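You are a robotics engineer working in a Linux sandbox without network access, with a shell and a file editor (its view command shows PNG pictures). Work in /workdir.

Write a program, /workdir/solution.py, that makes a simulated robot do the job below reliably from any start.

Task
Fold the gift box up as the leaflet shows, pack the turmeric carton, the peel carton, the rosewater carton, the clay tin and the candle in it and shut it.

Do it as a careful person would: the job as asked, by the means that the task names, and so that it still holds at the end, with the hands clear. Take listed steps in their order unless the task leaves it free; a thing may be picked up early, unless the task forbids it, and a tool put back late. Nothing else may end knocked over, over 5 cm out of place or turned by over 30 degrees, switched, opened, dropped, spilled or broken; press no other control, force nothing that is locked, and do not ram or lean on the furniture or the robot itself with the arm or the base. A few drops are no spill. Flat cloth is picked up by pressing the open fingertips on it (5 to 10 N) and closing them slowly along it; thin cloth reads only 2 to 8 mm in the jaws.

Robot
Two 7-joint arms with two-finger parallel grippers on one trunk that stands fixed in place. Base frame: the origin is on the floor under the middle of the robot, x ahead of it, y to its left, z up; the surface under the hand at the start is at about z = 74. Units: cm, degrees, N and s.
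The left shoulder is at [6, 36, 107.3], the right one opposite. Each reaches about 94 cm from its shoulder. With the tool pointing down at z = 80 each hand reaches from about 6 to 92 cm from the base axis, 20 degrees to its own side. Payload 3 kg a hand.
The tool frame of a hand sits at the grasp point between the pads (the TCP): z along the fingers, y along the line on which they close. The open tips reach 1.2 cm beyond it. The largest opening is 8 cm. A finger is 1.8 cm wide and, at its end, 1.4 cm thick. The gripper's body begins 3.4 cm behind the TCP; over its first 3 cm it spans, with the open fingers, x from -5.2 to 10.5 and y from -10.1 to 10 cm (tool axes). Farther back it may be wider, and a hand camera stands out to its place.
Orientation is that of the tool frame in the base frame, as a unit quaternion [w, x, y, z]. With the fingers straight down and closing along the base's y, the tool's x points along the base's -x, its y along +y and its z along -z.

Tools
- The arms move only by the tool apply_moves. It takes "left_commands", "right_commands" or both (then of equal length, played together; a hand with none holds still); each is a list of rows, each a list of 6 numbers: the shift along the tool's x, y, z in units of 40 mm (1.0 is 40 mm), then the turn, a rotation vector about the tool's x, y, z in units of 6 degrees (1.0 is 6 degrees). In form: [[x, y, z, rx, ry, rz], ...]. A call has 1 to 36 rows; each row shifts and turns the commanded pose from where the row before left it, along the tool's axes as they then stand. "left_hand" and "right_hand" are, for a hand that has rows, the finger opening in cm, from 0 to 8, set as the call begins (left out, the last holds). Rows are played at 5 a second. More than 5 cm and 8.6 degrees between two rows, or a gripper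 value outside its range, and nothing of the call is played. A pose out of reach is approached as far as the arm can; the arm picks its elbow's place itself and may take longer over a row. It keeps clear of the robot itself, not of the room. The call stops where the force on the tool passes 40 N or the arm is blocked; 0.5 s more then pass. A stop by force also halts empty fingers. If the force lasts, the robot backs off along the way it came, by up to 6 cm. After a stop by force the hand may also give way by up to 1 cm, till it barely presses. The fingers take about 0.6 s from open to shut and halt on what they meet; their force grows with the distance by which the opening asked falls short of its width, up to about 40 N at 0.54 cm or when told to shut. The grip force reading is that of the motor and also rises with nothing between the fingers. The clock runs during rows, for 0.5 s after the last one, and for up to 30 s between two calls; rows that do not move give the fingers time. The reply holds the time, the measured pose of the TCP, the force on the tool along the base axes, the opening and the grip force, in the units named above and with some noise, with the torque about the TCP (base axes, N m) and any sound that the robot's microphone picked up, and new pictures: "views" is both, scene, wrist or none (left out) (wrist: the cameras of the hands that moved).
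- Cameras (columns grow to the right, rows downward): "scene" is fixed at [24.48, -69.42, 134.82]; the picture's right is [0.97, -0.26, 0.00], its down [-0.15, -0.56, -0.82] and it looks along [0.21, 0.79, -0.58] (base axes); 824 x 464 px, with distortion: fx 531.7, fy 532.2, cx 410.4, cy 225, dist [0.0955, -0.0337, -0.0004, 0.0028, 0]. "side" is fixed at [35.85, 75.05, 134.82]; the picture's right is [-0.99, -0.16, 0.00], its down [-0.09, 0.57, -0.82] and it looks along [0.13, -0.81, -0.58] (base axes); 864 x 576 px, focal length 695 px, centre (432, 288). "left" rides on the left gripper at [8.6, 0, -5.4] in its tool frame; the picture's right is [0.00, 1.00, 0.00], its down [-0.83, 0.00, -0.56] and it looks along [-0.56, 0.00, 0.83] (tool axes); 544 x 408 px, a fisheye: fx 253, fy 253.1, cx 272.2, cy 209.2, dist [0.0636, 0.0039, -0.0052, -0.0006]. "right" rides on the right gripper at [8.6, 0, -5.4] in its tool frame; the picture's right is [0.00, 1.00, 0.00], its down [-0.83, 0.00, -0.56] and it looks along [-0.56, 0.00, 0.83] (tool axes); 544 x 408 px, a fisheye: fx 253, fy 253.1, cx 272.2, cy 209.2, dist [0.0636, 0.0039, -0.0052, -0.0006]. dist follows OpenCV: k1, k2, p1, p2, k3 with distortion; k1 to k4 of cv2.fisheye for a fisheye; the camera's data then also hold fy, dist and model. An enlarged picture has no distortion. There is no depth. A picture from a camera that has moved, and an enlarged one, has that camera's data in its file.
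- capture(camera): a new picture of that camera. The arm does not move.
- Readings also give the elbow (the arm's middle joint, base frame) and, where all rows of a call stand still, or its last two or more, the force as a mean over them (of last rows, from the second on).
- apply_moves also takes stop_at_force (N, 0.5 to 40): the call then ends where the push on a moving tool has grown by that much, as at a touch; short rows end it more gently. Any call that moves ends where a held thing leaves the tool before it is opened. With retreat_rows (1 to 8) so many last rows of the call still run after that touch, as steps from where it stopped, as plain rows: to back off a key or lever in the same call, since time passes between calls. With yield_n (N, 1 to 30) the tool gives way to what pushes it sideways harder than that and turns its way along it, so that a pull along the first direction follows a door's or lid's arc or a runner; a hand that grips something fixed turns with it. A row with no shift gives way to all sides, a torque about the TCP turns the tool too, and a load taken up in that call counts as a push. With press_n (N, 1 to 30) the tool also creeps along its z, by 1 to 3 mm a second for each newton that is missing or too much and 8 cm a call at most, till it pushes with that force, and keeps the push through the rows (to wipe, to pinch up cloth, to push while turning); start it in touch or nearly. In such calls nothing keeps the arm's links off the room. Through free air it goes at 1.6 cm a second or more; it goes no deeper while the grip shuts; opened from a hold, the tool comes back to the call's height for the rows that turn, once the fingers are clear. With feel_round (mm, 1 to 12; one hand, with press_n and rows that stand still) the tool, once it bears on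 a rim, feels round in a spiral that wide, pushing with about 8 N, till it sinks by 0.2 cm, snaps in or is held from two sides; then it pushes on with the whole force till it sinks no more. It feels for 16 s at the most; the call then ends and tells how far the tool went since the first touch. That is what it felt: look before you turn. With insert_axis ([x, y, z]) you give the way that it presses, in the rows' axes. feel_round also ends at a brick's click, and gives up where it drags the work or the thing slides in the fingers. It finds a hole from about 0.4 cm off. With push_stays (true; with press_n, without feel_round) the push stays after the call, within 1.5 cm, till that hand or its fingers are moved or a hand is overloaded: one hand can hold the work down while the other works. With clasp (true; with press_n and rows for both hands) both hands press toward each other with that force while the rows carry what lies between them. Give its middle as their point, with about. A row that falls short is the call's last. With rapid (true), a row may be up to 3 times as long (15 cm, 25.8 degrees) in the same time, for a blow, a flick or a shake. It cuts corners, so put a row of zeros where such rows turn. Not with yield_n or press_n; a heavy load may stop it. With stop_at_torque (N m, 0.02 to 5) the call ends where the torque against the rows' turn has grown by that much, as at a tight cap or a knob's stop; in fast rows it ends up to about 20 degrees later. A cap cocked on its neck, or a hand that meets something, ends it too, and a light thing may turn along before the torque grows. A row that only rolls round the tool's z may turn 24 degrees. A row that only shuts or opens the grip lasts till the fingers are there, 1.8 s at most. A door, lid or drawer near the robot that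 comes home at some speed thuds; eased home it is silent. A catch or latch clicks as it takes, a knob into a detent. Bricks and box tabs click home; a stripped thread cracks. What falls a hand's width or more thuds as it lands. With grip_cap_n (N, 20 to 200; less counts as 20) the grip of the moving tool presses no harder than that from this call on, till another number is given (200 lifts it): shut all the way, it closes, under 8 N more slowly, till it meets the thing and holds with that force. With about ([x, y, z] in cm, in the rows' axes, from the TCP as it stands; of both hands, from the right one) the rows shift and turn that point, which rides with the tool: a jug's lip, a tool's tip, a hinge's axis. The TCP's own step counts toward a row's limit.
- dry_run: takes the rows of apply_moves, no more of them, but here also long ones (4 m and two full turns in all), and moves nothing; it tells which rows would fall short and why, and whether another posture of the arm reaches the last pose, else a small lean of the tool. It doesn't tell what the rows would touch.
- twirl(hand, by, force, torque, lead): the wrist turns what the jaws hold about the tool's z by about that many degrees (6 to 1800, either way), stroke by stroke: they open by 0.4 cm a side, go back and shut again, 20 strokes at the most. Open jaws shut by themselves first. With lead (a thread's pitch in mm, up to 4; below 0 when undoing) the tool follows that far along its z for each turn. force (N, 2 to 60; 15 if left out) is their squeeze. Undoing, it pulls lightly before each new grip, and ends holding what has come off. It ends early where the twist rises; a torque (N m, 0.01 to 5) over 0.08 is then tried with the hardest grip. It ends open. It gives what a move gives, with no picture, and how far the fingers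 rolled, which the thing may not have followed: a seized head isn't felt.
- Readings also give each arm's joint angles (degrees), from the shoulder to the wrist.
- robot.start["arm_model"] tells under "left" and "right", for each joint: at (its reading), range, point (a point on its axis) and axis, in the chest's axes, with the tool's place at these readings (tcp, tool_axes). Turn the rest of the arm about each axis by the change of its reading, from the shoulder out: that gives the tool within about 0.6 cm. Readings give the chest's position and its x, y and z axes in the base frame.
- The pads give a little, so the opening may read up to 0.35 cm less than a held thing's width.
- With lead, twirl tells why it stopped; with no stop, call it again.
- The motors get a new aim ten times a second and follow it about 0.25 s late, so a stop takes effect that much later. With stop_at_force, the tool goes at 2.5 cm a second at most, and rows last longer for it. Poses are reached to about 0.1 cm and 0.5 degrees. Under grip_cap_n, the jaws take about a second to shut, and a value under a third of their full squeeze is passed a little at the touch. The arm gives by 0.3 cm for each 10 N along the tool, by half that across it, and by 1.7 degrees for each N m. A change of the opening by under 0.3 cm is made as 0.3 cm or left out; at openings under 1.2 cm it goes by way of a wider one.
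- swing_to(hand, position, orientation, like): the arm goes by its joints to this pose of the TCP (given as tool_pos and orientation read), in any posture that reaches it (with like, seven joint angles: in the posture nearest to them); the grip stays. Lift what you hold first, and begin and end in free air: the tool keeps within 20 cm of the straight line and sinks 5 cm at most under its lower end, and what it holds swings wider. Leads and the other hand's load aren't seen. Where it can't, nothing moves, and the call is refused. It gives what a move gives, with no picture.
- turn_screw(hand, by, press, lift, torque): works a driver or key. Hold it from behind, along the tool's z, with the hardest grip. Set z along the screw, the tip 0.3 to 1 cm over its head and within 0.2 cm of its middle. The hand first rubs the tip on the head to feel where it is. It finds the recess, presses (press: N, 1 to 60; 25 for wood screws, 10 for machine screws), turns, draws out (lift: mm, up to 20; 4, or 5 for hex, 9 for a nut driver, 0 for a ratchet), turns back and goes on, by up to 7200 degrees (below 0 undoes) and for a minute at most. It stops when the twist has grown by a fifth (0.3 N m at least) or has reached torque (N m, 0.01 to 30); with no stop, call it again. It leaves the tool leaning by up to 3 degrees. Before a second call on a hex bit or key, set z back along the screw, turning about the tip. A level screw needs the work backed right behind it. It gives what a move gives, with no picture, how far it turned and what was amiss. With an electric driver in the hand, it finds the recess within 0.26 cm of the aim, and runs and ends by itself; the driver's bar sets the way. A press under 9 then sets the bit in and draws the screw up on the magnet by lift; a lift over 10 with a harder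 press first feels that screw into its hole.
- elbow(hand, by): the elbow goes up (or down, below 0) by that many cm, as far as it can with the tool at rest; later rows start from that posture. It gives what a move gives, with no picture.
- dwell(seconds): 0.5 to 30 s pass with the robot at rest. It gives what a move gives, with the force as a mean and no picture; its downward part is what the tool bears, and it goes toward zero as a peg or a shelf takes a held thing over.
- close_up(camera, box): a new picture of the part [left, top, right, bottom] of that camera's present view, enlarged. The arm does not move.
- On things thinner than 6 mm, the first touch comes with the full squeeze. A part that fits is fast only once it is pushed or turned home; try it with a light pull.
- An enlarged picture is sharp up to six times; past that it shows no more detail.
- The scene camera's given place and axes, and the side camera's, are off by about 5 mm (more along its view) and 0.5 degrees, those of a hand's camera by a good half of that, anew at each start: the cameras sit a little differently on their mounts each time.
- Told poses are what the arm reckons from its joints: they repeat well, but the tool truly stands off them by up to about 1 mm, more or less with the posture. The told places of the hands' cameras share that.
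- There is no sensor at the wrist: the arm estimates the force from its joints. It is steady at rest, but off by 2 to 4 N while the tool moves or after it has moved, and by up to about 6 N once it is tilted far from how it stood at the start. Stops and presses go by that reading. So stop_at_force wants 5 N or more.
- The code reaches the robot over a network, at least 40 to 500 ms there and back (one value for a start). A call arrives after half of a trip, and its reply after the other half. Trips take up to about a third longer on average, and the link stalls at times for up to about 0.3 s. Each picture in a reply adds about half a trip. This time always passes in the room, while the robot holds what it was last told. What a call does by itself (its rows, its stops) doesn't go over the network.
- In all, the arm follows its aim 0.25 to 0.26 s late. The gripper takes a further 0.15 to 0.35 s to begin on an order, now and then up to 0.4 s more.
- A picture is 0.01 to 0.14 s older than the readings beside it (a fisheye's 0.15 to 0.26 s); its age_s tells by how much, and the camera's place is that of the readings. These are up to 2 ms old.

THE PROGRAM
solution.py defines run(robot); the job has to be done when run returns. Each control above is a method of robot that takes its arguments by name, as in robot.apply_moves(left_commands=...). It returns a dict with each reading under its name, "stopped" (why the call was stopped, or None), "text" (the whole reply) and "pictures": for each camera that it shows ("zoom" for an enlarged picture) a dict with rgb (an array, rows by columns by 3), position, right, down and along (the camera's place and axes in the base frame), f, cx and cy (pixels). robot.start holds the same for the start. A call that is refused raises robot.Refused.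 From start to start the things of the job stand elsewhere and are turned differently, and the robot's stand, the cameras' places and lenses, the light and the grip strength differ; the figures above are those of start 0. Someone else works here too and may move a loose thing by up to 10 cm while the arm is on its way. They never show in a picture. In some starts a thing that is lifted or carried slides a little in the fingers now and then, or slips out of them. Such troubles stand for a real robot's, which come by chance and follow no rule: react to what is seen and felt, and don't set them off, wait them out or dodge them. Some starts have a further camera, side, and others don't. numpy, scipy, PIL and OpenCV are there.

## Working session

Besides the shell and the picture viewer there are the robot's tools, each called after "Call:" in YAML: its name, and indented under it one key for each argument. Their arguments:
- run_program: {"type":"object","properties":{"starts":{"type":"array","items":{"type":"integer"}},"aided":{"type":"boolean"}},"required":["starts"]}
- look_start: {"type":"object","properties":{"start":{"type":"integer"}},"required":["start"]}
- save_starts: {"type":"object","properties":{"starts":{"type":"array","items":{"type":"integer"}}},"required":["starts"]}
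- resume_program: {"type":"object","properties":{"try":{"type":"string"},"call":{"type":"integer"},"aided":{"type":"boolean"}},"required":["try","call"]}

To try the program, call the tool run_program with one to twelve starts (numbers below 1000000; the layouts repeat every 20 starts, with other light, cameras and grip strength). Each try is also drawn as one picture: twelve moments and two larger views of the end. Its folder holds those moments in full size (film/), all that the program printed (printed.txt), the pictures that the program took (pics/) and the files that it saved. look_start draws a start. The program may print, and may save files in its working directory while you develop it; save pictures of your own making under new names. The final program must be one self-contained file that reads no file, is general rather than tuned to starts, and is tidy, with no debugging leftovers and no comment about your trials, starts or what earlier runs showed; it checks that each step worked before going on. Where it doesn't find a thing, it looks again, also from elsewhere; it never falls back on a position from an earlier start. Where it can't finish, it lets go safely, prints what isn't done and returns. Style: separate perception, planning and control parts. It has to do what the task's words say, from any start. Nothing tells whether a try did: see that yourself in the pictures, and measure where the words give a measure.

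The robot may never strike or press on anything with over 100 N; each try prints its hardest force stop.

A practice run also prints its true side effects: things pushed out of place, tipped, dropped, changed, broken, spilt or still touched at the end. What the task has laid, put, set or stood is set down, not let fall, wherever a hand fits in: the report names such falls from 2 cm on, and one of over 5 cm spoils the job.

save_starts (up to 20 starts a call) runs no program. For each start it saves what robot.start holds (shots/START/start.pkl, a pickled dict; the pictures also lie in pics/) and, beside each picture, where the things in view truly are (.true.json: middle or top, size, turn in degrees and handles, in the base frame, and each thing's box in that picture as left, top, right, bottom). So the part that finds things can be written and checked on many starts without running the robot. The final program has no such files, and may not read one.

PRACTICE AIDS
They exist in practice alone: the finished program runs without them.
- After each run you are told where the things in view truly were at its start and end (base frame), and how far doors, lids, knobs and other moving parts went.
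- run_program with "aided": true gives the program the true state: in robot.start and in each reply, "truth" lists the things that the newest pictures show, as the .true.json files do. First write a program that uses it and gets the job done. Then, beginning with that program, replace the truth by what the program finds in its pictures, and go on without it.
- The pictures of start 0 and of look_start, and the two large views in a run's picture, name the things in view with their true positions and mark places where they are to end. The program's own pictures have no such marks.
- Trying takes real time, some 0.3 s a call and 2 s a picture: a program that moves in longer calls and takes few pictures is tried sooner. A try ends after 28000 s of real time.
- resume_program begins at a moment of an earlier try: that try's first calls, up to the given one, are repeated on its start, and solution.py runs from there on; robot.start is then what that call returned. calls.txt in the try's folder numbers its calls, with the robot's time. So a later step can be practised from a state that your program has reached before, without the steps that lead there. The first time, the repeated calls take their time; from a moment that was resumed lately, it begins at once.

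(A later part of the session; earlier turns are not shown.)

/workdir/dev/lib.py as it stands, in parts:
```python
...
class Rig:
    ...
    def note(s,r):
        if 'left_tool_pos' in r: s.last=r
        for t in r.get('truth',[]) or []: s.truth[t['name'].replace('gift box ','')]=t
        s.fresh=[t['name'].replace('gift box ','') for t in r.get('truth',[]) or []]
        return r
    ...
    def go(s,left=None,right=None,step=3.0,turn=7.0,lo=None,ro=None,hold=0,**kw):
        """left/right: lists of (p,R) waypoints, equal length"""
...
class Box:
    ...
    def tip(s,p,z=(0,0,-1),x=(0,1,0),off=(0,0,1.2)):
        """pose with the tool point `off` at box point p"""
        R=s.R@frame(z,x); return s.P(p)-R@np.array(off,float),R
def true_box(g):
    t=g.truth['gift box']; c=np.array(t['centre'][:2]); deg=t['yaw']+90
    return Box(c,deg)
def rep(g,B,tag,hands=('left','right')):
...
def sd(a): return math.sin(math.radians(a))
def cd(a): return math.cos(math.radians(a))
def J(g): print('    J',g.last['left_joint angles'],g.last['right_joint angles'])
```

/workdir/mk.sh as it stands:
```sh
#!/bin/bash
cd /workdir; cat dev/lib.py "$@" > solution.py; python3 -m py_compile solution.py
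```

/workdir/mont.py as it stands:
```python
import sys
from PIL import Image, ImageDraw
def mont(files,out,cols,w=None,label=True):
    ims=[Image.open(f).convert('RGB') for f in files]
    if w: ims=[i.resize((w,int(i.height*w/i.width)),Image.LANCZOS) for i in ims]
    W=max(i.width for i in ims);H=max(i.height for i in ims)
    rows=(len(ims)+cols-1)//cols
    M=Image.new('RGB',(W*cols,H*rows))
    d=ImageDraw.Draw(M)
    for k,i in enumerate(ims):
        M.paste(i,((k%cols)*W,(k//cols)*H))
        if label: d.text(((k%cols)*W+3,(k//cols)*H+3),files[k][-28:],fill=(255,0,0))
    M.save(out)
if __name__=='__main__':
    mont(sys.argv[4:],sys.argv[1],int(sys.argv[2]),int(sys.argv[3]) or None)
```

Call:
run_program:
  starts: [3]
  aided: true

```text
start 3: the program ran to its end; ended at 58 s after 28 calls; force stops 1, the hardest at 40 N; side effects: kit box is still touched; picture: runs/007_start3/film.png
truly, at the start (base frame, cm): gift box middle [45.1, -0.8, 74.1], turned -96.0 degrees; turmeric carton middle [51.7, 15.2, 74.9], turned -16.0 degrees; gift box inside top [45.3, -0.8, 74.3], turned -96.0 degrees; peel carton middle [40.9, 24.1, 74.9], turned 159.0 degrees; rosewater carton middle [50.3, 22.2, 74.9], turned 11.0 degrees; clay tin middle [43.6, -24.2, 74.8], turned 99.0 degrees; candle middle [56.2, -21.9, 74.8], turned -135.0 degrees; gift box left side middle [46.2, 9.8, 74.1], turned to -0.0 degrees (shut 90.0, open 0.0); gift box left front ear middle [36.3, 10.7, 74.1], turned to -0.0 degrees (shut 90.0, open 0.0); gift box left back ear middle [55.9, 8.8, 74.1], turned to 0.0 degrees (shut 90.0, open 0.0); gift box right back ear middle [53.8, -12.2, 74.1], turned to 0.0 degrees (shut 90.0, open 0.0); gift box right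 side middle [44.1, -11.3, 74.1], turned to -0.0 degrees (shut 90.0, open 0.0); gift box right lid wing middle [63.5, -12.2, 74.1], turned to 0.0 degrees (shut 90.0, open 0.0); gift box right front ear middle [34.2, -10.3, 74.1], turned to -0.0 degrees (shut 90.0, open 0.0); gift box left lid wing middle [65.4, 6.8, 74.1], turned to 0.0 degrees (shut 90.0, open 0.0); gift box front wall middle [35.4, 0.2, 74.1], turned to -0.0 degrees (shut 90.0, open 0.0)
truly, at the end (base frame, cm): gift box middle [45.1, -0.6, 74.1], turned -97.0 degrees; turmeric carton middle [51.7, 15.2, 74.9], turned -16.0 degrees; gift box inside top [45.3, -0.7, 74.3], turned -97.0 degrees; peel carton middle [40.9, 24.1, 74.9], turned 159.0 degrees; rosewater carton middle [50.3, 22.2, 74.9], turned 11.0 degrees; clay tin middle [43.6, -24.2, 74.8], turned 99.0 degrees; candle middle [56.2, -21.9, 74.8], turned -135.0 degrees; gift box left side middle [46.3, 9.9, 74.2], turned to 1.0 degrees (shut 90.0, open 0.0); gift box right side middle [43.9, -11.1, 74.2], turned to 0.2 degrees (shut 90.0, open 0.0); gift box left back ear middle [56.0, 8.7, 74.2], turned to 0.1 degrees (shut 90.0, open 0.0); gift box right back ear middle [53.6, -12.2, 74.2], turned to 0.9 degrees (shut 90.0, open 0.0); gift box left front ear middle [36.4, 11.0, 74.2], turned to 0.0 degrees (shut 90.0, open 0.0); gift box right front ear middle [34.0, -10.0, 74.2], turned to 0.7 degrees (shut 90.0, open 0.0); gift box back wall middle [54.9, -1.8, 74.2], turned to 0.0 degrees (shut 90.0, open 0.0); gift box front wall middle [35.3, 0.5, 74.2], turned to 0.3 degrees (shut 90.0, open 0.0); gift box wall top middle [32.6, 0.8, 74.2], turned to -0.0 degrees (shut 90.0, open 0.0)
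truly, parts that move: gift box left side turns from 90 (shut) to 0 (open) degrees: -0 at the start, -0 to 4.2 on the way, 1 at the end; gift box left front ear turns from 90 (shut) to 0 (open) degrees: -0 at the start, -0 to -0 on the way, 0 at the end; gift box left back ear turns from 90 (shut) to 0 (open) degrees: 0 at the start, 0 to 0.1 on the way, 0.1 at the end; gift box right back ear turns from 90 (shut) to 0 (open) degrees: 0 at the start, 0 to 1 on the way, 0.9 at the end; gift box right side turns from 90 (shut) to 0 (open) degrees: -0 at the start, -0 to 9.4 on the way, 0.2 at the end; gift box right lid wing turns from 90 (shut) to 0 (open) degrees: 0 at the start, 0 to 0 on the way, 0 at the end; gift box right front ear turns from 90 (shut) to 0 (open) degrees: -0 at the start, -0 to 0.8 on the way, 0.7 at the end; gift box left lid wing turns from 90 (shut) to 0 (open) degrees: 0 at the start, 0 to 0 on the way, 0 at the end
   3.16] err[ 0.02  0.02 -0.05] F[0.02 0.81 1.2 ] o7.99 || ls=1 rbe=1 rfe=1 | box [0.09 0.11 0.1 ] yaw0 tilt0 
[14 33s] off: R tip[ -0.   -10.46   3.16] err[-0.01  0.04 -0.05] F[-0.26  0.58  1.4 ] o7.99 || ls=1 rbe=1 rfe=1 | box [0.1  0.01 0.1 ] yaw0 tilt0 
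== pad
[15 34s] down: R tip[ 0.   -9.57  0.31] err[-0.    0.04  0.  ] F[ 0.91 -0.01  3.9 ] o7.99 || ls=1 rbe=1 rfe=1 | box [0.1  0.01 0.1 ] yaw0 tilt0 
[16 37s] push: R tip[ 0.02 -8.92  0.26] err[ 0.02 -0.35 -0.05] F[  1.21 -10.53   4.9 ] o7.99 || ls=1 rbe=1 rfe=1 | box [0.1  0.01 0.1 ] yaw0 tilt0 
[17 38s] h 0.1: R tip[-0.02 -8.89  0.29] err[-0.02 -0.33 -0.12] F[  1.36 -10.11   1.5 ] o7.99 || ls=1 rbe=1 rfe=1 | box [0.1  0.01 0.2 ] yaw0 tilt0 
[18 39s] h 0.2: R tip[-0.01 -8.9   0.3 ] err[-0.01 -0.34 -0.21] F[ 0.62 -9.69  1.  ] o7.99 || ls=1 rbe=1 rfe=1 | box [0.1  0.01 0.2 ] yaw0 tilt0 
[19 40s] h 0.3: R tip[ 0.01 -8.88  0.4 ] err[ 0.   -0.33 -0.21] F[ 1.05 -9.04  1.1 ] o7.99 || ls=1 rbe=1 rfe=1 | box [0.09 0.11 0.2 ] yaw0 tilt0 
[20 42s] h 0.45: R tip[-0.03 -8.85  0.52] err[-0.03 -0.31 -0.24] F[ 2.07 -9.13 -0.3 ] o7.99 || ls=1 rbe=1 rfe=1 | box [0.09 0.11 0.2 ] yaw0 tilt1 
[21 43s] h 0.6: R tip[ 0.   -8.83  0.72] err[-0.   -0.31 -0.19] F[  1.45 -10.     2.2 ] o7.99 || ls=1 rbe=1 rfe=1 rs=1 | box [0.09 0.11 0.3 ] yaw0 tilt1 
[22 45s] h 0.9: R tip[-0.02 -8.79  0.99] err[-0.02 -0.32 -0.22] F[ 1.29 -9.42  0.  ] o7.99 || bw=0 ls=2 rbe=1 rfe=1 rs=1 | box [0.09 0.11 0.4 ] yaw0 tilt2 
[23 47s] h 1.2: R tip[ 0.01 -8.78  1.28] err[ 0.   -0.37 -0.23] F[  0.94 -11.77   0.6 ] o7.99 || bw=1 ls=2 rbe=1 rfe=1 rs=2 | box [0.09 0.11 0.5 ] yaw0 tilt2 
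[24 49s] h 1.8: R tip[-0.04 -8.64  1.92] err[-0.04 -0.42 -0.19] F[  1.76 -13.89   0.2 ] o8.01 || bw=1 fw=1 ls=4 rbe=1 rfe=1 rs=4 | box [0.08 0.21 0.7 ] yaw0 tilt4 
[25 51s] h 2.4: R tip[-0.11 -8.47  2.5 ] err[-0.11 -0.54 -0.21] F[  2.3  -14.24   1.1 ] o8.01 || bw=1 fw=1 ls=4 rbe=1 rfe=1 rs=9 | box [0.07 0.31 0.7 ] yaw-1 tilt4 
    J [28.0, 29.0, 7.3, 136.8, 2.0, 11.9, -63.4] [20.3, 23.2, 11.8, 142.9, -12.0, 13.2, 49.1]
  STOP stopped in row 3 (left hand): the force on the tool passed its limit at 40 N (the readings
[26 52s] off: R tip[-0.1  -8.64  2.49] err[0. 0. 0.] F[ 1.19 -0.78  0.4 ] o7.99 || ls=1 rbe=1 rfe=1 | box [-0.02  0.2   0.2 ] yaw-1 tilt0 ['stops so far: 1, the hardest at 40 N']
[26 58s] off: R tip[-0.12 -8.62  2.61] err[-0.01  0.02  0.12] F[2.5  0.16 1.7 ] o7.99 || ls=1 rbe=1 rfe=1 | box [-0.02  0.2   0.1 ] yaw-1 tilt0 ['stops so far: 1, the hardest at 40 N']
```

```bash
cd /workdir; d=$(ls -d runs/* | tail -1); cat $d/printed.txt | head -n -12
```

```text
[2 7s] press: L tip[-0.01  6.99  0.37] err[0. 0. 0.] F[-3.94  4.01 13.6 ] o0.0 R tip[ -0.04 -11.99   2.96] err[-0.04  0.01 -0.04] F[ 0.44 -1.36  1.5 ] o7.99 ||  | box [0.1  0.01 0.1 ] yaw0 tilt0 
    J [28.2, 29.2, 7.4, 136.7, 2.1, 11.9, -63.3] [18.2, 20.4, 10.6, 146.0, -14.8, 14.4, 48.5]
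== pad
[3 9s] down: R tip[ 0.   -9.58  0.32] err[-0.    0.03  0.01] F[0.88 0.19 2.5 ] o7.99 ||  | box [0.1  0.01 0.1 ] yaw0 tilt0 
[4 12s] push: R tip[-0.03 -8.96  0.3 ] err[-0.04 -0.15 -0.01] F[ 1.55 -5.17  4.4 ] o7.99 ||  | box [0.1  0.01 0.2 ] yaw0 tilt0 
[5 13s] h 0.1: R tip[-0.02 -8.95  0.3 ] err[-0.03 -0.15 -0.11] F[ 1.05 -7.13  2.6 ] o7.99 ||  | box [0.1  0.01 0.2 ] yaw0 tilt0 
[6 14s] h 0.2: R tip[-0.01 -8.94  0.34] err[-0.02 -0.14 -0.17] F[ 1.17 -7.32  1.5 ] o7.99 ||  | box [0.1  0.01 0.1 ] yaw0 tilt0 
[7 15s] h 0.3: R tip[-0.01 -8.92  0.48] err[-0.01 -0.12 -0.13] F[ 1.85 -7.05  0.4 ] o7.99 || rs=1 | box [0.1  0.01 0.2 ] yaw0 tilt0 
[8 17s] h 0.45: R tip[-0.03 -8.93  0.62] err[-0.03 -0.15 -0.14] F[ 0.77 -6.35 -0.4 ] o7.99 || ls=1 rs=1 | box [0.1  0.01 0.2 ] yaw0 tilt1 
[9 18s] h 0.6: R tip[ 0.   -8.9   0.78] err[-0.   -0.13 -0.13] F[-0.11 -6.65  0.7 ] o7.99 || ls=1 rs=1 | box [0.1  0.01 0.3 ] yaw0 tilt1 
[10 20s] h 0.9: R tip[ 0.01 -8.89  1.04] err[ 0.01 -0.16 -0.17] F[ 0.39 -6.6   0.8 ] o7.99 || bw=1 ls=2 rs=1 | box [0.1  0.01 0.4 ] yaw0 tilt2 
[11 21s] h 1.2: R tip[-0.03 -8.86  1.38] err[-0.04 -0.21 -0.13] F[ 2.88 -5.43  1.2 ] o7.99 || bw=1 ls=3 rs=1 | box [0.1  0.01 0.5 ] yaw0 tilt3 
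[12 24s] h 1.8: R tip[-0.04 -8.8   1.94] err[-0.04 -0.33 -0.17] F[  3.35 -10.81   0.7 ] o7.99 || bw=1 fw=1 ls=4 rs=3 | box [0.09 0.11 0.7 ] yaw0 tilt4 
[13 26s] h 2.4: R tip[-0.06 -8.65  2.49] err[-0.06 -0.47 -0.22] F[  1.   -14.27   0.3 ] o8.01 || bw=1 fw=1 ls=4 rs=8 | box [0.09 0.11 0.7 ] yaw0 tilt4 
    J [28.0, 29.1, 7.4, 136.7, 2.1, 11.9, -63.5] [19.6, 23.2, 12.1, 143.1, -12.6, 13.0, 49.2]
[14 27s] off: R tip[  0.03 -10.48   3.16] err[ 0.02  0.02 -0.05] F[0.02 0.81 1.2 ] o7.99 || ls=1 rbe=1 rfe=1 | box [0.09 0.11 0.1 ] yaw0 tilt0 
[14 33s] off: R tip[ -0.   -10.46   3.16] err[-0.01  0.04 -0.05] F[-0.26  0.58  1.4 ] o7.99 || ls=1 rbe=1 rfe=1 | box [0.1  0.01 0.1 ] yaw0 tilt0 
== pad
[15 34s] down: R tip[ 0.   -9.57  0.31] err[-0.    0.04  0.  ] F[ 0.91 -0.01  3.9 ] o7.99 || ls=1 rbe=1 rfe=1 | box [0.1  0.01 0.1 ] yaw0 tilt0 
[16 37s] push: R tip[ 0.02 -8.92  0.26] err[ 0.02 -0.35 -0.05] F[  1.21 -10.53   4.9 ] o7.99 || ls=1 rbe=1 rfe=1 | box [0.1  0.01 0.1 ] yaw0 tilt0 
[17 38s] h 0.1: R tip[-0.02 -8.89  0.29] err[-0.02 -0.33 -0.12] F[  1.36 -10.11   1.5 ] o7.99 || ls=1 rbe=1 rfe=1 | box [0.1  0.01 0.2 ] yaw0 tilt0 
```

```bash
cd /workdir; cat > dev/e4.py <<'E'
def run(robot):
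    g=Rig(robot); B=true_box(g)
    zl=(-sd(8),0,-cd(8))
    H=lambda z:B.tip((5.5,0,z),zl,(1,0,0))
    zr=(0,sd(3),-cd(3))
    T=lambda v,h,tl=3:B.tip((-4.5,v,h),(0,sd(tl),-cd(tl)),(-1,0,0),(0,-4,1.2))
    g.go(left=[B.tip((5.5,14,16),zl,(0,1,0)),B.tip((5.5,6,10),zl,(1,1,0)),H(1.0)],right=[T(-20,20),T(-18,12),T(-14,3)],lo=0,ro=8); J(g)
    g.go(left=[H(-0.15)],step=.3,hold=2); rep(g,B,'press'); J(g)
    g.go(right=[T(-13.6,0.5),T(-13.6,0.12)],hold=2,step=1.5); rep(g,B,'down',['right'])
    pen=0.25
    g.go(right=[T(-13.0+pen,0.12)],step=.15,hold=1); rep(g,B,'push',['right'])
    r=4.85-pen
    for a in(3,6,10,15,20,25,30,35,40,45,50,55,60):
        g.go(right=[T(-8.15-r*cd(a),0.12+4.85*sd(a))],step=.15,hold=2); rep(g,B,f'a {a}')
    J(g)
    g.go(right=[T(-14.5,4.5)],step=.5); rep(g,B,'off')
    g.note(robot.dwell(seconds=5)); rep(g,B,'5s',[])
    g.note(robot.dwell(seconds=20)); rep(g,B,'25s',[])
E
./mk.sh dev/e4.py
```

```text
(no output)
```

Call:
run_program:
  starts: [3]
  aided: true

```text
start 3: the program ran to its end; ended at 62 s after 20 calls; force stops 0; side effects: kit box is still touched; picture: runs/008_start3/film.png
truly, at the start (base frame, cm): gift box middle [45.1, -0.8, 74.1], turned -96.0 degrees; turmeric carton middle [51.7, 15.2, 74.9], turned -16.0 degrees; gift box inside top [45.3, -0.8, 74.3], turned -96.0 degrees; peel carton middle [40.9, 24.1, 74.9], turned 159.0 degrees; rosewater carton middle [50.3, 22.2, 74.9], turned 11.0 degrees; clay tin middle [43.6, -24.2, 74.8], turned 99.0 degrees; candle middle [56.2, -21.9, 74.8], turned -135.0 degrees; gift box left side middle [46.2, 9.8, 74.1], turned to -0.0 degrees (shut 90.0, open 0.0); gift box left front ear middle [36.3, 10.7, 74.1], turned to -0.0 degrees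 (shut 90.0, open 0.0); gift box left back ear middle [55.9, 8.8, 74.1], turned to 0.0 degrees (shut 90.0, open 0.0); gift box right back ear middle [53.8, -12.2, 74.1], turned to 0.0 degrees (shut 90.0, open 0.0); gift box right side middle [44.1, -11.3, 74.1], turned to -0.0 degrees (shut 90.0, open 0.0); gift box right lid wing middle [63.5, -12.2, 74.1], turned to 0.0 degrees (shut 90.0, open 0.0); gift box right front ear middle [34.2, -10.3, 74.1], turned to -0.0 degrees (shut 90.0, open 0.0); gift box left lid wing middle [65.4, 6.8, 74.1], turned to 0.0 degrees (shut 90.0, open 0.0); gift box front wall middle [35.4, 0.2, 74.1], turned to -0.0 degrees (shut 90.0, open 0.0)
truly, at the end (base frame, cm): gift box middle [45.3, -0.8, 74.1], turned -96.0 degrees; turmeric carton middle [51.7, 15.2, 74.9], turned -16.0 degrees; gift box inside top [45.5, -0.8, 74.3], turned -96.0 degrees; peel carton middle [40.9, 24.1, 74.9], turned 159.0 degrees; rosewater carton middle [50.3, 22.2, 74.9], turned 11.0 degrees; clay tin middle [43.6, -24.2, 74.8], turned 99.0 degrees; candle middle [56.2, -21.9, 74.8], turned -135.0 degrees; gift box back wall middle [55.1, -1.9, 74.1], turned to 0.0 degrees (shut 90.0, open 0.0); gift box right side middle [44.2, -11.3, 74.2], turned to 0.9 degrees (shut 90.0, open 0.0); gift box right front ear middle [34.2, -10.2, 74.2], turned to -0.0 degrees (shut 90.0, open 0.0); gift box right back ear middle [53.9, -12.3, 74.2], turned to 0.0 degrees (shut 90.0, open 0.0); gift box left back ear middle [56.2, 8.6, 74.2], turned to 0.0 degrees (shut 90.0, open 0.0); gift box left side middle [46.5, 9.7, 74.2], turned to 0.0 degrees (shut 90.0, open 0.0); gift box lid middle [64.3, -2.9, 74.1], turned to -0.0 degrees (shut 90.0, open 0.0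); gift box front wall middle [35.6, 0.3, 74.2], turned to -0.0 degrees (shut 90.0, open 0.0); gift box wall top middle [32.8, 0.6, 74.1], turned to 0.0 degrees (shut 90.0, open 0.0)
truly, parts that move: gift box left side turns from 90 (shut) to 0 (open) degrees: -0 at the start, -0 to -0 on the way, 0 at the end; gift box left front ear turns from 90 (shut) to 0 (open) degrees: -0 at the start, -0 to -0 on the way, -0 at the end; gift box left back ear turns from 90 (shut) to 0 (open) degrees: 0 at the start, 0 to 0 on the way, 0 at the end; gift box right back ear turns from 90 (shut) to 0 (open) degrees: 0 at the start, 0 to 0 on the way, 0 at the end; gift box right side turns from 90 (shut) to 0 (open) degrees: -0 at the start, -0 to 4.4 on the way, 0.9 at the end; gift box right lid wing turns from 90 (shut) to 0 (open) degrees: 0 at the start, 0 to 0 on the way, 0 at the end; gift box right front ear turns from 90 (shut) to 0 (open) degrees: -0 at the start, -0 to -0 on the way, -0 at the end; gift box left lid wing turns from 90 (shut) to 0 (open) degrees: 0 at the start, 0 to 0 on the way, 0 at the end
1 ] yaw0 tilt0 
[8 18s] a 15: L tip[ 5.67 -0.02  0.41] err[ 0.17 -0.02  0.56] F[-2.23  2.08 13.3 ] o0.0 R tip[-4.54 -8.7   1.1 ] err[-0.04 -0.1  -0.48] F[ 1.22 -0.17  0.  ] o7.99 || rs=1 | box [0.19 0.12 0.1 ] yaw0 tilt0 
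[9 20s] a 20: L tip[ 5.68 -0.02  0.41] err[ 0.18 -0.02  0.56] F[-2.02  2.   13.3 ] o0.0 R tip[-4.54 -8.7   1.1 ] err[-0.04 -0.22 -0.89] F[ 1.22 -0.17  0.  ] o7.99 || rs=1 | box [0.19 0.12 0.1 ] yaw0 tilt0 
[10 22s] a 25: L tip[ 5.68 -0.03  0.41] err[ 0.18 -0.03  0.56] F[-1.91  1.91 13.1 ] o0.0 R tip[-4.54 -8.7   1.1 ] err[-0.04 -0.38 -1.28] F[ 1.22 -0.17  0.  ] o7.99 || rs=1 | box [0.19 0.12 0.1 ] yaw0 tilt0 
[11 23s] a 30: L tip[ 5.68 -0.03  0.41] err[ 0.18 -0.03  0.56] F[-1.69  1.73 13.2 ] o0.0 R tip[-4.54 -8.7   1.1 ] err[-0.04 -0.56 -1.65] F[ 1.32 -0.16  0.  ] o7.99 || rs=1 | box [0.19 0.12 0.1 ] yaw0 tilt0 
[12 25s] a 35: L tip[ 5.7  -0.04  0.41] err[ 0.19 -0.04  0.56] F[-1.68  1.63 13.1 ] o0.0 R tip[-4.54 -8.7   1.1 ] err[-0.04 -0.78 -2.01] F[ 1.22 -0.17  0.  ] o7.99 || rs=1 | box [0.2  0.02 0.1 ] yaw0 tilt0 
[13 27s] a 40: L tip[ 5.7  -0.04  0.41] err[ 0.19 -0.04  0.56] F[-1.57  1.54 13.1 ] o0.0 R tip[-4.54 -8.7   1.1 ] err[-0.04 -1.02 -2.35] F[ 1.35 -0.36 -0.1 ] o7.99 || rs=1 | box [0.2  0.02 0.1 ] yaw0 tilt0 
[14 28s] a 45: L tip[ 5.7  -0.04  0.41] err[ 0.19 -0.04  0.56] F[-1.56  1.44 13.1 ] o0.0 R tip[-4.54 -8.7   1.1 ] err[-0.04 -1.29 -2.66] F[ 1.32 -0.16 -0.1 ] o7.99 || rs=1 | box [0.2  0.02 0.1 ] yaw0 tilt0 
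[15 30s] a 50: L tip[ 5.7  -0.05  0.41] err[ 0.19 -0.05  0.56] F[-1.46  1.46 12.9 ] o0.0 R tip[-4.54 -8.7   1.1 ] err[-0.04 -1.59 -2.94] F[ 1.32 -0.16 -0.1 ] o7.99 || rs=1 | box [0.2  0.02 0.1 ] yaw0 tilt0 
[16 32s] a 55: L tip[ 5.7  -0.05  0.41] err[ 0.19 -0.05  0.56] F[-1.45  1.36 13.  ] o0.0 R tip[-4.54 -8.7   1.1 ] err[-0.04 -1.91 -3.2 ] F[ 1.32 -0.16 -0.1 ] o7.99 || rs=1 | box [0.2  0.02 0.1 ] yaw0 tilt0 
[17 33s] a 60: L tip[ 5.71 -0.05  0.41] err[ 0.2  -0.05  0.56] F[-1.44  1.26 13.  ] o0.0 R tip[-4.54 -8.7   1.1 ] err[-0.04 -2.24 -3.43] F[ 1.32 -0.16  0.  ] o7.99 || rs=1 | box [0.2  0.02 0.1 ] yaw0 tilt0 
    J [17.8, 41.6, 20.9, 111.7, -16.9, 36.9, -137.2] [33.3, 22.4, 4.8, 149.0, 2.8, 6.6, 40.9]
[18 36s] off: L tip[ 5.71 -0.05  0.41] err[ 0.2  -0.05  0.56] F[-1.28  1.68 13.1 ] o0.0 R tip[ -4.47 -12.76   1.31] err[ 0.03 -2.25 -3.4 ] F[ 1.18 -0.68  0.5 ] o7.99 || rs=1 | box [0.2  0.02 0.1 ] yaw0 tilt0 
[18 41s] 5s: || rs=1 | box [0.2  0.02 0.1 ] yaw0 tilt0 
[18 62s] 25s: || rs=1 | box [0.2  0.02 0.1 ] yaw0 tilt0
```

```bash
cd /workdir; d=$(ls -d runs/* | tail -1); cat $d/printed.txt | head -n -8
```

```text
    J [17.5, 40.8, 21.3, 111.9, -16.4, 37.8, -137.7] [22.2, 18.2, 12.1, 151.4, -9.3, 8.9, 48.7]
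[2 8s] press: L tip[ 5.54 -0.01  0.43] err[ 0.04 -0.01  0.58] F[-4.49  2.54 11.9 ] o0.0 R tip[ -4.57 -10.01   3.19] err[-0.07 -0.   -0.02] F[ 1.25 -1.38  0.3 ] o7.99 ||  | box [0.1  0.01 0.1 ] yaw0 tilt0 
    J [17.8, 41.5, 21.0, 111.8, -16.8, 37.0, -137.2] [22.1, 18.1, 12.1, 151.5, -9.3, 8.9, 48.7]
[3 10s] down: R tip[-4.49 -9.63  0.33] err[ 0.01 -0.02  0.  ] F[-0.07  0.7   2.5 ] o7.99 ||  | box [0.1  0.01 0.1 ] yaw0 tilt0 
[4 12s] push: R tip[-4.55 -8.93  0.32] err[-0.04 -0.18 -0.01] F[ 0.07 -3.51  1.9 ] o7.99 ||  | box [0.1  0.01 0.1 ] yaw0 tilt0 
[5 13s] a 3: L tip[ 5.65 -0.    0.41] err[ 0.15 -0.    0.56] F[-2.98  2.5  13.5 ] o0.0 R tip[-4.58 -8.87  0.51] err[-0.08 -0.12 -0.07] F[ 0.44 -3.27  0.7 ] o7.99 || rs=2 | box [0.19 0.12 0.1 ] yaw0 tilt0 
[6 15s] a 6: L tip[5.66 0.   0.41] err[ 0.16 -0.    0.56] F[-2.69  2.63 13.5 ] o0.0 R tip[-4.49 -8.82  0.75] err[ 0.01 -0.08 -0.08] F[-0.52 -3.67  1.3 ] o7.99 || rs=4 | box [0.19 0.12 0.1 ] yaw0 tilt0 
[7 17s] a 10: L tip[ 5.67 -0.01  0.41] err[ 0.17 -0.01  0.56] F[-2.35  2.27 13.5 ] o0.0 R tip[-4.53 -8.7   1.11] err[-0.03 -0.01 -0.06] F[ 1.32 -0.16  0.  ] o7.99 || rs=1 | box [0.19 0.12 0.1 ] yaw0 tilt0 
[8 18s] a 15: L tip[ 5.67 -0.02  0.41] err[ 0.17 -0.02  0.56] F[-2.23  2.08 13.3 ] o0.0 R tip[-4.54 -8.7   1.1 ] err[-0.04 -0.1  -0.48] F[ 1.22 -0.17  0.  ] o7.99 || rs=1 | box [0.19 0.12 0.1 ] yaw0 tilt0 
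[9 20s] a 20: L tip[ 5.68 -0.02  0.41] err[ 0.18 -0.02  0.56] F[-2.02  2.   13.3 ] o0.0 R tip[-4.54 -8.7   1.1 ] err[-0.04 -0.22 -0.89] F[ 1.22 -0.17  0.  ] o7.99 || rs=1 | box [0.19 0.12 0.1 ] yaw0 tilt0 
[10 22s] a 25: L tip[ 5.68 -0.03  0.41] err[ 0.18 -0.03  0.56] F[-1.91  1.91 13.1 ] o0.0 R tip[-4.54 -8.7   1.1 ] err[-0.04 -0.38 -1.28] F[ 1.22 -0.17  0.  ] o7.99 || rs=1 | box [0.19 0.12 0.1 ] yaw0 tilt0 
[11 23s] a 30: L tip[ 5.68 -0.03  0.41] err[ 0.18 -0.03  0.56] F[-1.69  1.73 13.2 ] o0.0 R tip[-4.54 -8.7   1.1 ] err[-0.04 -0.56 -1.65] F[ 1.32 -0.16  0.  ] o7.99 || rs=1 | box [0.19 0.12 0.1 ] yaw0 tilt0 
[12 25s] a 35: L tip[ 5.7  -0.04  0.41] err[ 0.19 -0.04  0.56] F[-1.68  1.63 13.1 ] o0.0 R tip[-4.54 -8.7   1.1 ] err[-0.04 -0.78 -2.01] F[ 1.22 -0.17  0.  ] o7.99 || rs=1 | box [0.2  0.02 0.1 ] yaw0 tilt0 
[13 27s] a 40: L tip[ 5.7  -0.04  0.41] err[ 0.19 -0.04  0.56] F[-1.57  1.54 13.1 ] o0.0 R tip[-4.54 -8.7   1.1 ] err[-0.04 -1.02 -2.35] F[ 1.35 -0.36 -0.1 ] o7.99 || rs=1 | box [0.2  0.02 0.1 ] yaw0 tilt0 
```

```bash
cd /workdir; cat > dev/kin.py <<'E'
"""Offline model: Panda FK/IK emulation and sphere clearance."""
import numpy as np, math
from scipy.spatial.transform import Rotation as Rot
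A=[0,0,0,8.25,-8.25,0,8.8]; D=[33.3,0,31.6,0,38.4,0,0]; AL=[0,-90,90,90,-90,90,90]
LO=np.array([-164,-99,-164,6,-164,-33,-209.]); HI=np.array([164,99,164,174,164,179,119.])
def Rz(a):
    c,s=math.cos(a),math.sin(a); T=np.eye(4); T[:2,:2]=[[c,-s],[s,c]]; return T
def Rx(a):
    c,s=math.cos(a),math.sin(a); T=np.eye(4); T[1:3,1:3]=[[c,-s],[s,c]]; return T
def Tr(x,y,z):
    T=np.eye(4); T[:3,3]=x,y,z; return T
PRE=[Rx(math.radians(AL[i]))@Tr(A[i],0,0)@Tr(0,0,D[i]) for i in range(7)]
def signs(h): m=-1 if h=='left' else 1; return np.array([m,1,m,-1,m,-1,m])
def toq(h,j): return np.radians(signs(h)*np.array(j,float)+[0,0,0,0,0,180,0])
def fk(h,j):
    q=toq(h,j); T=Tr(6,36 if h=='left' else -36,74); F=[]
    for i in range(7):
        T=T@PRE[i]@Rz(q[i]); F.append(T)
    F.append(T@Tr(0,0,20.7)@Rz(math.pi))
    return F
def jac(h,F):
    p=F[7][:3,3]; s=signs(h)
    return np.array([np.r_[np.cross(F[i][:3,2],p-F[i][:3,3])/100,F[i][:3,2]]*s[i] for i in range(7)]).T
def ik(h,j,p,R,it=12):
    j=np.array(j,float)
    for _ in range(it):
        F=fk(h,j); e=np.r_[(p-F[7][:3,3])/100,Rot.from_matrix(R@F[7][:3,:3].T).as_rotvec()]
        if np.linalg.norm(e)<2e-4: break
        Jm=jac(h,F); dq=Jm.T@np.linalg.solve(Jm@Jm.T+1e-4*np.eye(6),e)
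        j=np.clip(j+np.degrees(np.clip(dq,-.2,.2)),LO,HI)
    F=fk(h,j); e=np.linalg.norm(p-F[7][:3,3])+10*Rot.from_matrix(R@F[7][:3,:3].T).magnitude()
    return j,e
def line(a,b,r,n): return [list(np.array(a)+(np.array(b)-np.array(a))*t)+[r] for t in np.linspace(0,1,n)]
SPH={2:line((0,0,-12),(0,0,-6),6.2,2)+line((8.25,2,0),(8.25,6,0),5.6,2),
     3:line((0,0,2),(0,0,6),5.6,2)+line((-8.25,7,0),(-8.25,11,0),5.8,2),
     4:line((0,0,-25),(0,0,-21),5.8,2)+line((0,4,-19),(0,7.5,-13),3.8,3)+line((0,8,-11),(0,9,-5),3.2,3)+line((0,4.5,0),(0,8,0),5.0,2),
     5:[[0,0,1,4.9],[4.4,0,0,4.9],[8.8,-1.2,0,4.6],[8.8,2,0,4.6],[8.8,4.5,0,4.0]],
     6:[[0,0,7.5,4.4],[0,0,9.5,4.0]]}
HAND=line((0,-7.5,-9.3),(0,7.5,-9.3),3.1,7)+line((0,-8,-5.7),(0,8,-5.7),2.5,7)+line((-5,0,-12.4),(-8,0,-12.4),2.6,2)+[[-6,2,-12.4,2.4],[-6,-2,-12.4,2.4]]+line((3,0,-10),(7.5,0,-6.5),1.0,4)+[[9,0,-5.6,2.0]]
def spheres(h,j,op=0):
    F=fk(h,j); out=[];names=[]
    fing=[[0,s*(op/2+y),z,r] for s in(-1,1) for y,z,r in((.7,.3,1.0),(1.1,-1.2,1.15),(1.6,-2.6,1.2))]
    for k,S in list(SPH.items())+[(7,HAND+fing)]:
        S=np.array(S,float); out.append(np.c_[S[:,:3]@F[k][:3,:3].T+F[k][:3,3],S[:,3]]); names+=[f'L{k+1}.{i}' for i in range(len(S))]
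    return np.vstack(out),names
def clearance(jl,jr,ol=0,orr=0):
    a,na=spheres('left',jl,ol); b,nb=spheres('right',jr,orr)
    d=np.linalg.norm(a[:,None,:3]-b[None,:,:3],axis=2)-a[:,3:]-b[:,3]
    i,k=np.unravel_index(d.argmin(),d.shape); return round(d[i,k],1),na[i],nb[k]
if __name__=='__main__':
    np.set_printoptions(precision=2,suppress=True)
    for h,j in(('left',[7.5,-6.93,6.04,137.83,0.96,49.07,12.85]),('right',[19.59,-3.68,4.85,124.61,0.36,59.1,24.4]),('left',[27.9,30.8,13.0,134.0,37.8,9.7,-94.2]),('right',[24.0,24.2,3.0,147.5,-8.3,8.4,-49.0])):
        F=fk(h,j); print(h,F[7][:3,3],np.roll(Rot.from_matrix(F[7][:3,:3]).as_quat(),1),F[3][:3,3])
    print(clearance([17.8,41.6,20.9,111.7,-16.9,36.9,-137.2],[33.3,22.4,4.8,149.0,2.8,6.6,40.9],0,8))
    print(clearance([17.8,41.5,21.0,111.8,-16.8,37.0,-137.2],[22.1,18.1,12.1,151.5,-9.3,8.9,48.7],0,8))
    print(clearance([28.0,29.0,7.3,136.8,2.0,11.9,-63.4],[20.3,23.2,11.8,142.9,-12.0,13.2,49.1],0,8))
E
python3 dev/kin.py
```

```text
left [ 52.28  24.82 100.03] [-0.  0.  1.  0.] [ 10.18  34.57 139.66]
right [ 53.47 -14.35 105.99] [-0.  0.  1. -0.] [ 11.58 -33.27 139.36]
left [45.55  3.24 75.7 ] [ 0.09  0.74  0.66 -0.1 ] [ 25.53  23.56 130.33]
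right [ 43.64 -15.35  75.26] [ 0.   -0.67  0.74  0.  ] [ 24.52 -27.28 132.75]
(np.float64(-0.3), 'L8.15', 'L8.6')
(np.float64(-0.6), 'L8.15', 'L8.6')
(np.float64(-3.5), 'L8.15', 'L8.6')
```

```bash
cd /workdir; python3 - <<'E'
s=open('dev/kin.py').read()
s=s.replace("+line((-5,0,-12.4),(-8,0,-12.4),2.6,2)+[[-6,2,-12.4,2.4],[-6,-2,-12.4,2.4]]","")
s=s.replace("    for k,S in list(SPH.items())+[(7,HAND+fing)]:","    m=1 if h=='left' else -1\n    fing+=[[x,m*y,-12.6,2.5] for x in(-1.5,1.5) for y in(5,7.8)]\n    for k,S in list(SPH.items())+[(7,HAND+fing)]:")
s=s.replace("return round(d[i,k],1),","return round(float(d[i,k]),1),")
open('dev/kin.py','w').write(s)
E
python3 dev/kin.py | tail -3; python3 mont.py v/m1.png 2 900 runs/008_start3/film/0[58]* runs/007_start3/film/0[58]*
```

```text
(3.9, 'L8.26', 'L7.0')
(4.4, 'L8.26', 'L7.1')
(2.4, 'L7.0', 'L8.6')
```

View /workdir/v/m1.png

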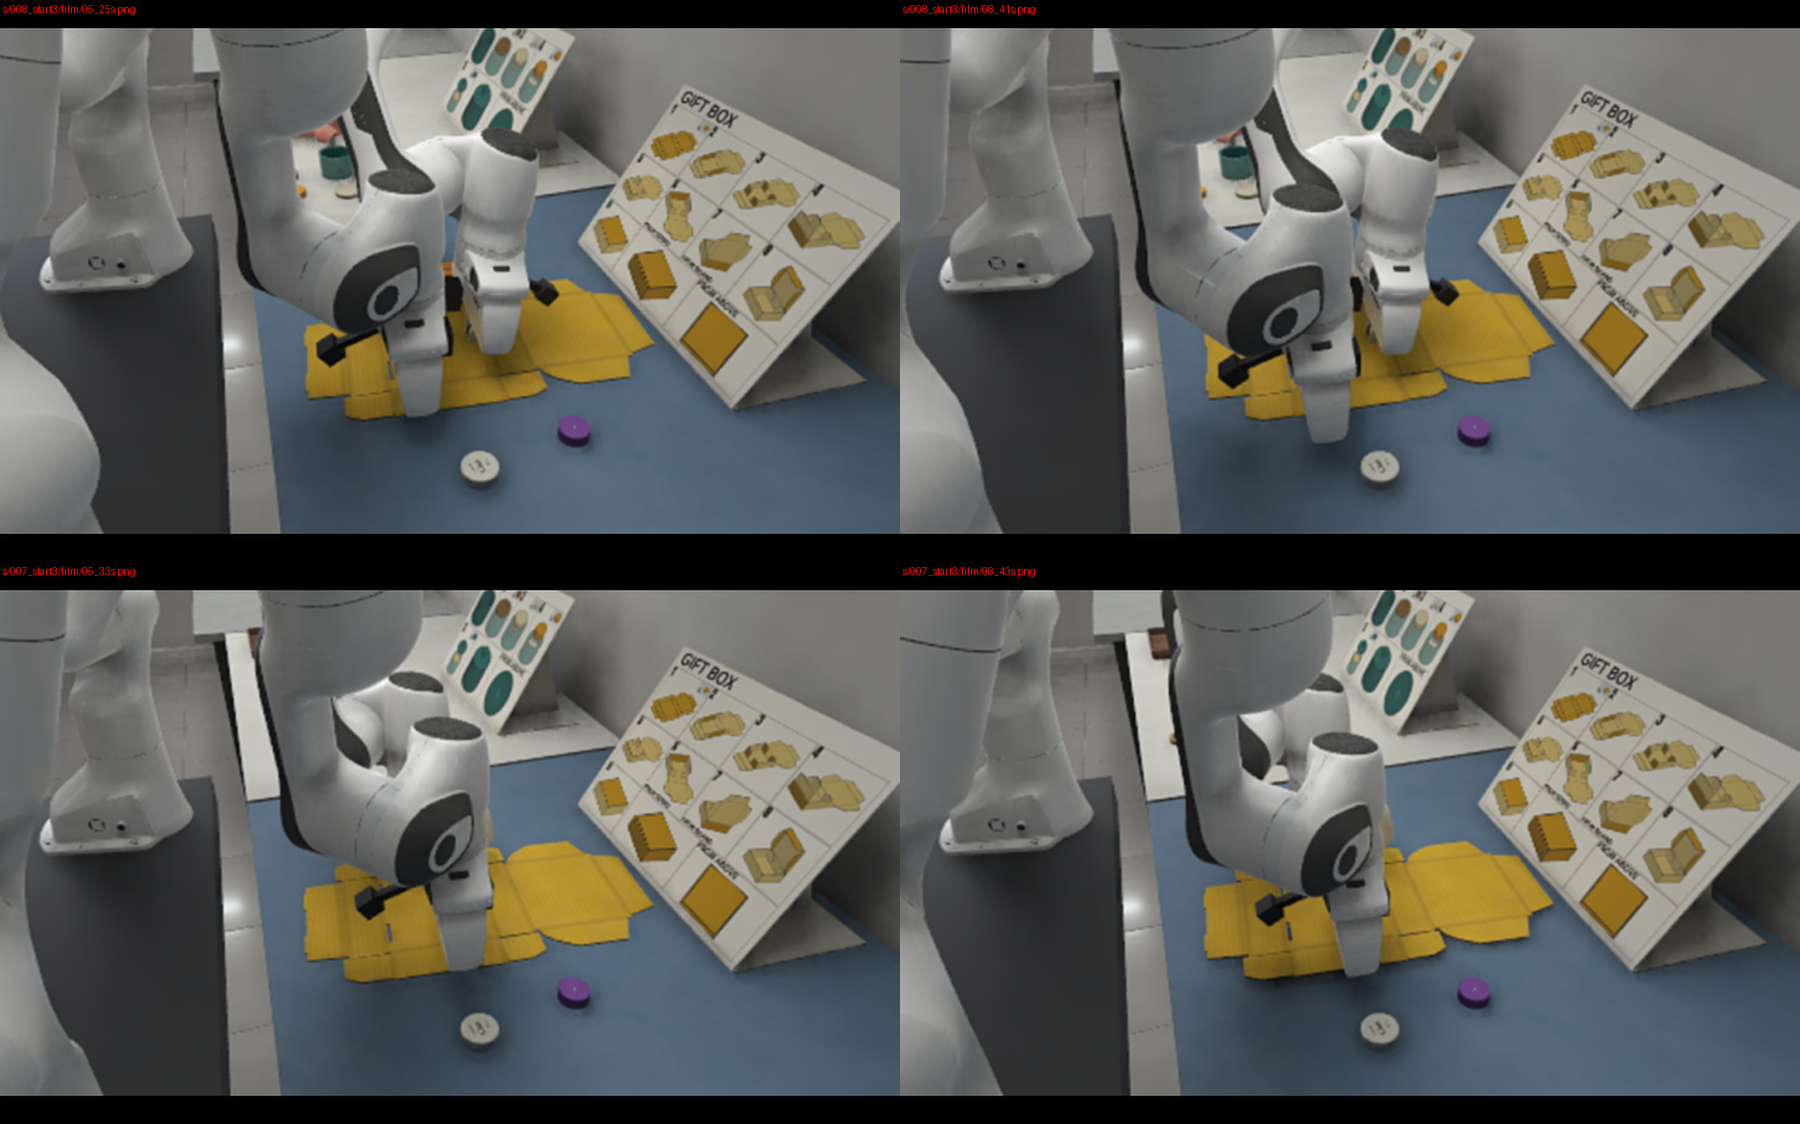

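```bash
cd /workdir; cat > dev/e5.py <<'E'
def run(robot):
    g=Rig(robot); print(robot.start['text'])
    for rows in([[0,0,-0.1,0,0,0]]*3,[[0,0.1,0,0,0,0]]*5,[[-0.1,0,0,0,0,0]]*10,[[0.1,0,0,0,0,0]]*5):
        r=robot.dry_run(right_commands=rows); print(rows[0],{k:v for k,v in r.items() if k not in('truth',)})
E
./mk.sh dev/e5.py
```

```text
(no output)
```

Call:
resume_program:
  try: "008_start3"
  call: 8
  aided: true

```text
start 3: the program ran to its end; ended at 19 s after 4 calls; force stops 0; side effects: kit box is still touched; picture: runs/009_start3/film.png
truly, at the start (base frame, cm): gift box middle [45.1, -0.8, 74.1], turned -96.0 degrees; turmeric carton middle [51.7, 15.2, 74.9], turned -16.0 degrees; gift box inside top [45.3, -0.8, 74.3], turned -96.0 degrees; peel carton middle [40.9, 24.1, 74.9], turned 159.0 degrees; rosewater carton middle [50.3, 22.2, 74.9], turned 11.0 degrees; clay tin middle [43.6, -24.2, 74.8], turned 99.0 degrees; candle middle [56.2, -21.9, 74.8], turned -135.0 degrees; gift box left side middle [46.2, 9.8, 74.1], turned to -0.0 degrees (shut 90.0, open 0.0); gift box left front ear middle [36.3, 10.7, 74.1], turned to -0.0 degrees (shut 90.0, open 0.0); gift box left back ear middle [55.9, 8.8, 74.1], turned to 0.0 degrees (shut 90.0, open 0.0); gift box right back ear middle [53.8, -12.2, 74.1], turned to 0.0 degrees (shut 90.0, open 0.0); gift box right side middle [44.1, -11.3, 74.1], turned to -0.0 degrees (shut 90.0, open 0.0); gift box right lid wing middle [63.5, -12.2, 74.1], turned to 0.0 degrees (shut 90.0, open 0.0); gift box right front ear middle [34.2, -10.3, 74.1], turned to -0.0 degrees (shut 90.0, open 0.0); gift box left lid wing middle [65.4, 6.8, 74.1], turned to 0.0 degrees (shut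 90.0, open 0.0); gift box front wall middle [35.4, 0.2, 74.1], turned to -0.0 degrees (shut 90.0, open 0.0)
truly, at the end (base frame, cm): gift box middle [45.3, -0.7, 74.1], turned -96.0 degrees; turmeric carton middle [51.7, 15.2, 74.9], turned -16.0 degrees; gift box inside top [45.5, -0.8, 74.3], turned -96.0 degrees; peel carton middle [40.9, 24.1, 74.9], turned 159.0 degrees; rosewater carton middle [50.3, 22.2, 74.9], turned 11.0 degrees; clay tin middle [43.6, -24.2, 74.8], turned 99.0 degrees; candle middle [56.2, -21.9, 74.8], turned -135.0 degrees; gift box back wall middle [55.1, -1.8, 74.1], turned to 0.0 degrees (shut 90.0, open 0.0); gift box right side middle [44.2, -11.2, 74.2], turned to 0.9 degrees (shut 90.0, open 0.0); gift box right front ear middle [34.2, -10.1, 74.2], turned to 0.0 degrees (shut 90.0, open 0.0); gift box front wall middle [35.5, 0.3, 74.2], turned to -0.0 degrees (shut 90.0, open 0.0); gift box right back ear middle [53.9, -12.3, 74.2], turned to 0.0 degrees (shut 90.0, open 0.0); gift box left back ear middle [56.2, 8.7, 74.2], turned to 0.0 degrees (shut 90.0, open 0.0); gift box wall top middle [32.8, 0.6, 74.2], turned to -0.0 degrees (shut 90.0, open 0.0); gift box left side middle [46.5, 9.8, 74.2], turned to 0.0 degrees (shut 90.0, open 0.0); gift box lid middle [64.3, -2.8, 74.2], turned to -0.0 degrees (shut 90.0, open 0.0)
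truly, parts that move: gift box left side turns from 90 (shut) to 0 (open) degrees: -0 at the start, -0 to -0 on the way, 0 at the end; gift box left front ear turns from 90 (shut) to 0 (open) degrees: -0 at the start, -0 to -0 on the way, -0 at the end; gift box left back ear turns from 90 (shut) to 0 (open) degrees: 0 at the start, 0 to 0 on the way, 0 at the end; gift box right back ear turns from 90 (shut) to 0 (open) degrees: 0 at the start, 0 to 0 on the way, 0 at the end; gift box right side turns from 90 (shut) to 0 (open) degrees: -0 at the start, -0 to 4.4 on the way, 0.9 at the end; gift box right lid wing turns from 90 (shut) to 0 (open) degrees: 0 at the start, 0 to 0 on the way, 0 at the end; gift box right front ear turns from 90 (shut) to 0 (open) degrees: -0 at the start, -0 to -0 on the way, 0 at the end; gift box left lid wing turns from 90 (shut) to 0 (open) degrees: 0 at the start, 0 to 0 on the way, 0 at the end
time_s: 18.4
left_tool_pos: [50.89, -1.44, 75.59]
left_orientation: [-0.004, 0.996, -0.053, -0.067]
left_wrist_force: [-2.0, 2.3, 13.3]
left_mean force: [-1.97, 2.38, 13.36]
left_ft_torque: [-0.03, -0.06, 0.07]
left_opening: 0.0
left_gripper_force: 30.9
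left_joint angles: [17.8, 41.5, 20.9, 111.7, -16.9, 36.9, -137.2]
left_elbow: [30.48, 24.99, 125.8]
right_tool_pos: [39.68, -9.02, 76.31]
right_orientation: [0.002, 0.051, 0.998, 0.026]
right_wrist_force: [1.2, -0.3, 0.0]
right_mean force: [1.26, -0.31, -0.02]
right_ft_torque: [0.08, 0.33, 0.0]
right_opening: 7.99
right_gripper_force: 0.1
right_joint angles: [33.3, 22.4, 4.8, 149.0, 2.8, 6.6, 40.9]
right_elbow: [22.0, -24.59, 133.4]
right joints allow a turn about the tool's z of: [30.0, 0.0]
chest position: [-0.05, 0.01, 107.3]
chest axes: [[1.0, 0.0, 0.0003], [0.0, 1.0, -0.0001], [-0.0003, 0.0001, 1.0]]
[0, 0, -0.1, 0, 0, 0] {'stopped': None, 'text': 'right hand would fall short: row 2, 3 (row 2: the arm would meet the other arm; short by 0.4 cm and 0.0 degrees; another posture of the arm reaches the last pose)', 'right hand would fall short': 'row 2, 3 (row 2: the arm would meet the other arm; short by 0.4 cm and 0.0 degrees; another posture of the arm reaches the last pose)', 'pictures': {}}
[0, 0.1, 0, 0, 0, 0] {'stopped': None, 'text': 'right hand would fall short: row 1, 2, 3, 4, 5 (row 1: the arm would meet the other arm; short by 0.4 cm and 0.0 degrees; no clear posture reaches the last pose from here; it does with the tool turned by [12.0, 9.0, 1.0] degrees about the base axes)', 'right hand would fall short': 'row 1, 2, 3, 4, 5 (row 1: the arm would meet the other arm; short by 0.4 cm and 0.0 degrees; no clear posture reaches the last pose from here; it does with the tool turned by [12.0, 9.0, 1.0] degrees about the base axes)', 'pictures': {}}
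[-0.1, 0, 0, 0, 0, 0] {'stopped': None, 'text': 'right hand would fall short: row 1, 2, 3, 4, 5, 6, 7, 8, 9, 10 (row 1: the arm would meet the other arm; short by 0.4 cm and 0.0 degrees; another posture of the arm reaches the last pose)', 'right hand would fall short': 'row 1, 2, 3, 4, 5, 6, 7, 8, 9, 10 (row 1: the arm would meet the other arm; short by 0.4 cm and 0.0 degrees; another posture of the arm reaches the last pose)', 'pictures': {}}
[0.1, 0, 0, 0, 0, 0] {'stopped': None, 'text': 'every row is in reach', 'every row is in reach': '', 'pictures': {}}
```

```bash
cd /workdir; cat > dev/e6.py <<'E'
def run(robot):
    g=Rig(robot); B=true_box(g)
    L=4.85
    def T(rho,w,iv,iz):
        # inner finger's lowest edge at (iv,iz)
        y=w/2+(1.4 if rho>0 else 0)
        if rho<=0: iv-=1.4
        return B.tip((0,iv,iz),(0,-sd(rho),-cd(rho)),(-1,0,0),(0,y,1.2))
    iv=-13.2+8+1.4
    g.go(left=[B.tip((0,30,20),x=(-1,0,0))],right=[T(-2.5,8,iv,12),T(-2.5,8,iv,1.5)],ro=8)
    pre=-0.45
    g.go(right=[T(-3.5,8,iv,pre)],step=.3,hold=2); rep(g,B,'press',['right'])
    w=7.5
    iv-=0.15
    g.go(right=[T(-3.5,w,iv,pre)],hold=4,ro=w); rep(g,B,'pinch',['right']); print(g.last['right_gripper_force'])
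    for phi in(3,6,9,12,16,20,25,30,35,40,45,50,60,70,80,90):
        E=np.array([-8.15-L*cd(phi),L*sd(phi)-0.3]); I=np.array([iv,0])
        rho=math.degrees(math.atan2(E[1],iv-E[0]))-1; wg=np.linalg.norm(E-I)-1.4
        kw={}
        g.go(right=[T(rho,w,iv,pre)],turn=.8,hold=1)
        if w-(wg-0.2)>0.25:
            w=min(w-.3,wg-.2); g.go(right=[T(rho,w,iv,pre)],ro=w,hold=3)
        rep(g,B,f'phi {phi} rho {rho:.0f} wg {wg:.2f} gf {g.last["right_gripper_force"]} tq {B.R.T@g.last["right_ft_torque"]}',['right'])
        if phi>10 and g.truth['right side']['now']<2: break
        if rho>30: break
    J(g)
    g.go(right=[T(rho,8,iv,1)],ro=8,step=.5,hold=3); g.go(right=[T(rho,8,iv-1,7)]); rep(g,B,'off',['right'])
    g.note(robot.dwell(seconds=5)); rep(g,B,'5s',[])
    g.note(robot.dwell(seconds=20)); rep(g,B,'25s',[])
E
./mk.sh dev/e6.py
```

```text
(no output)
```

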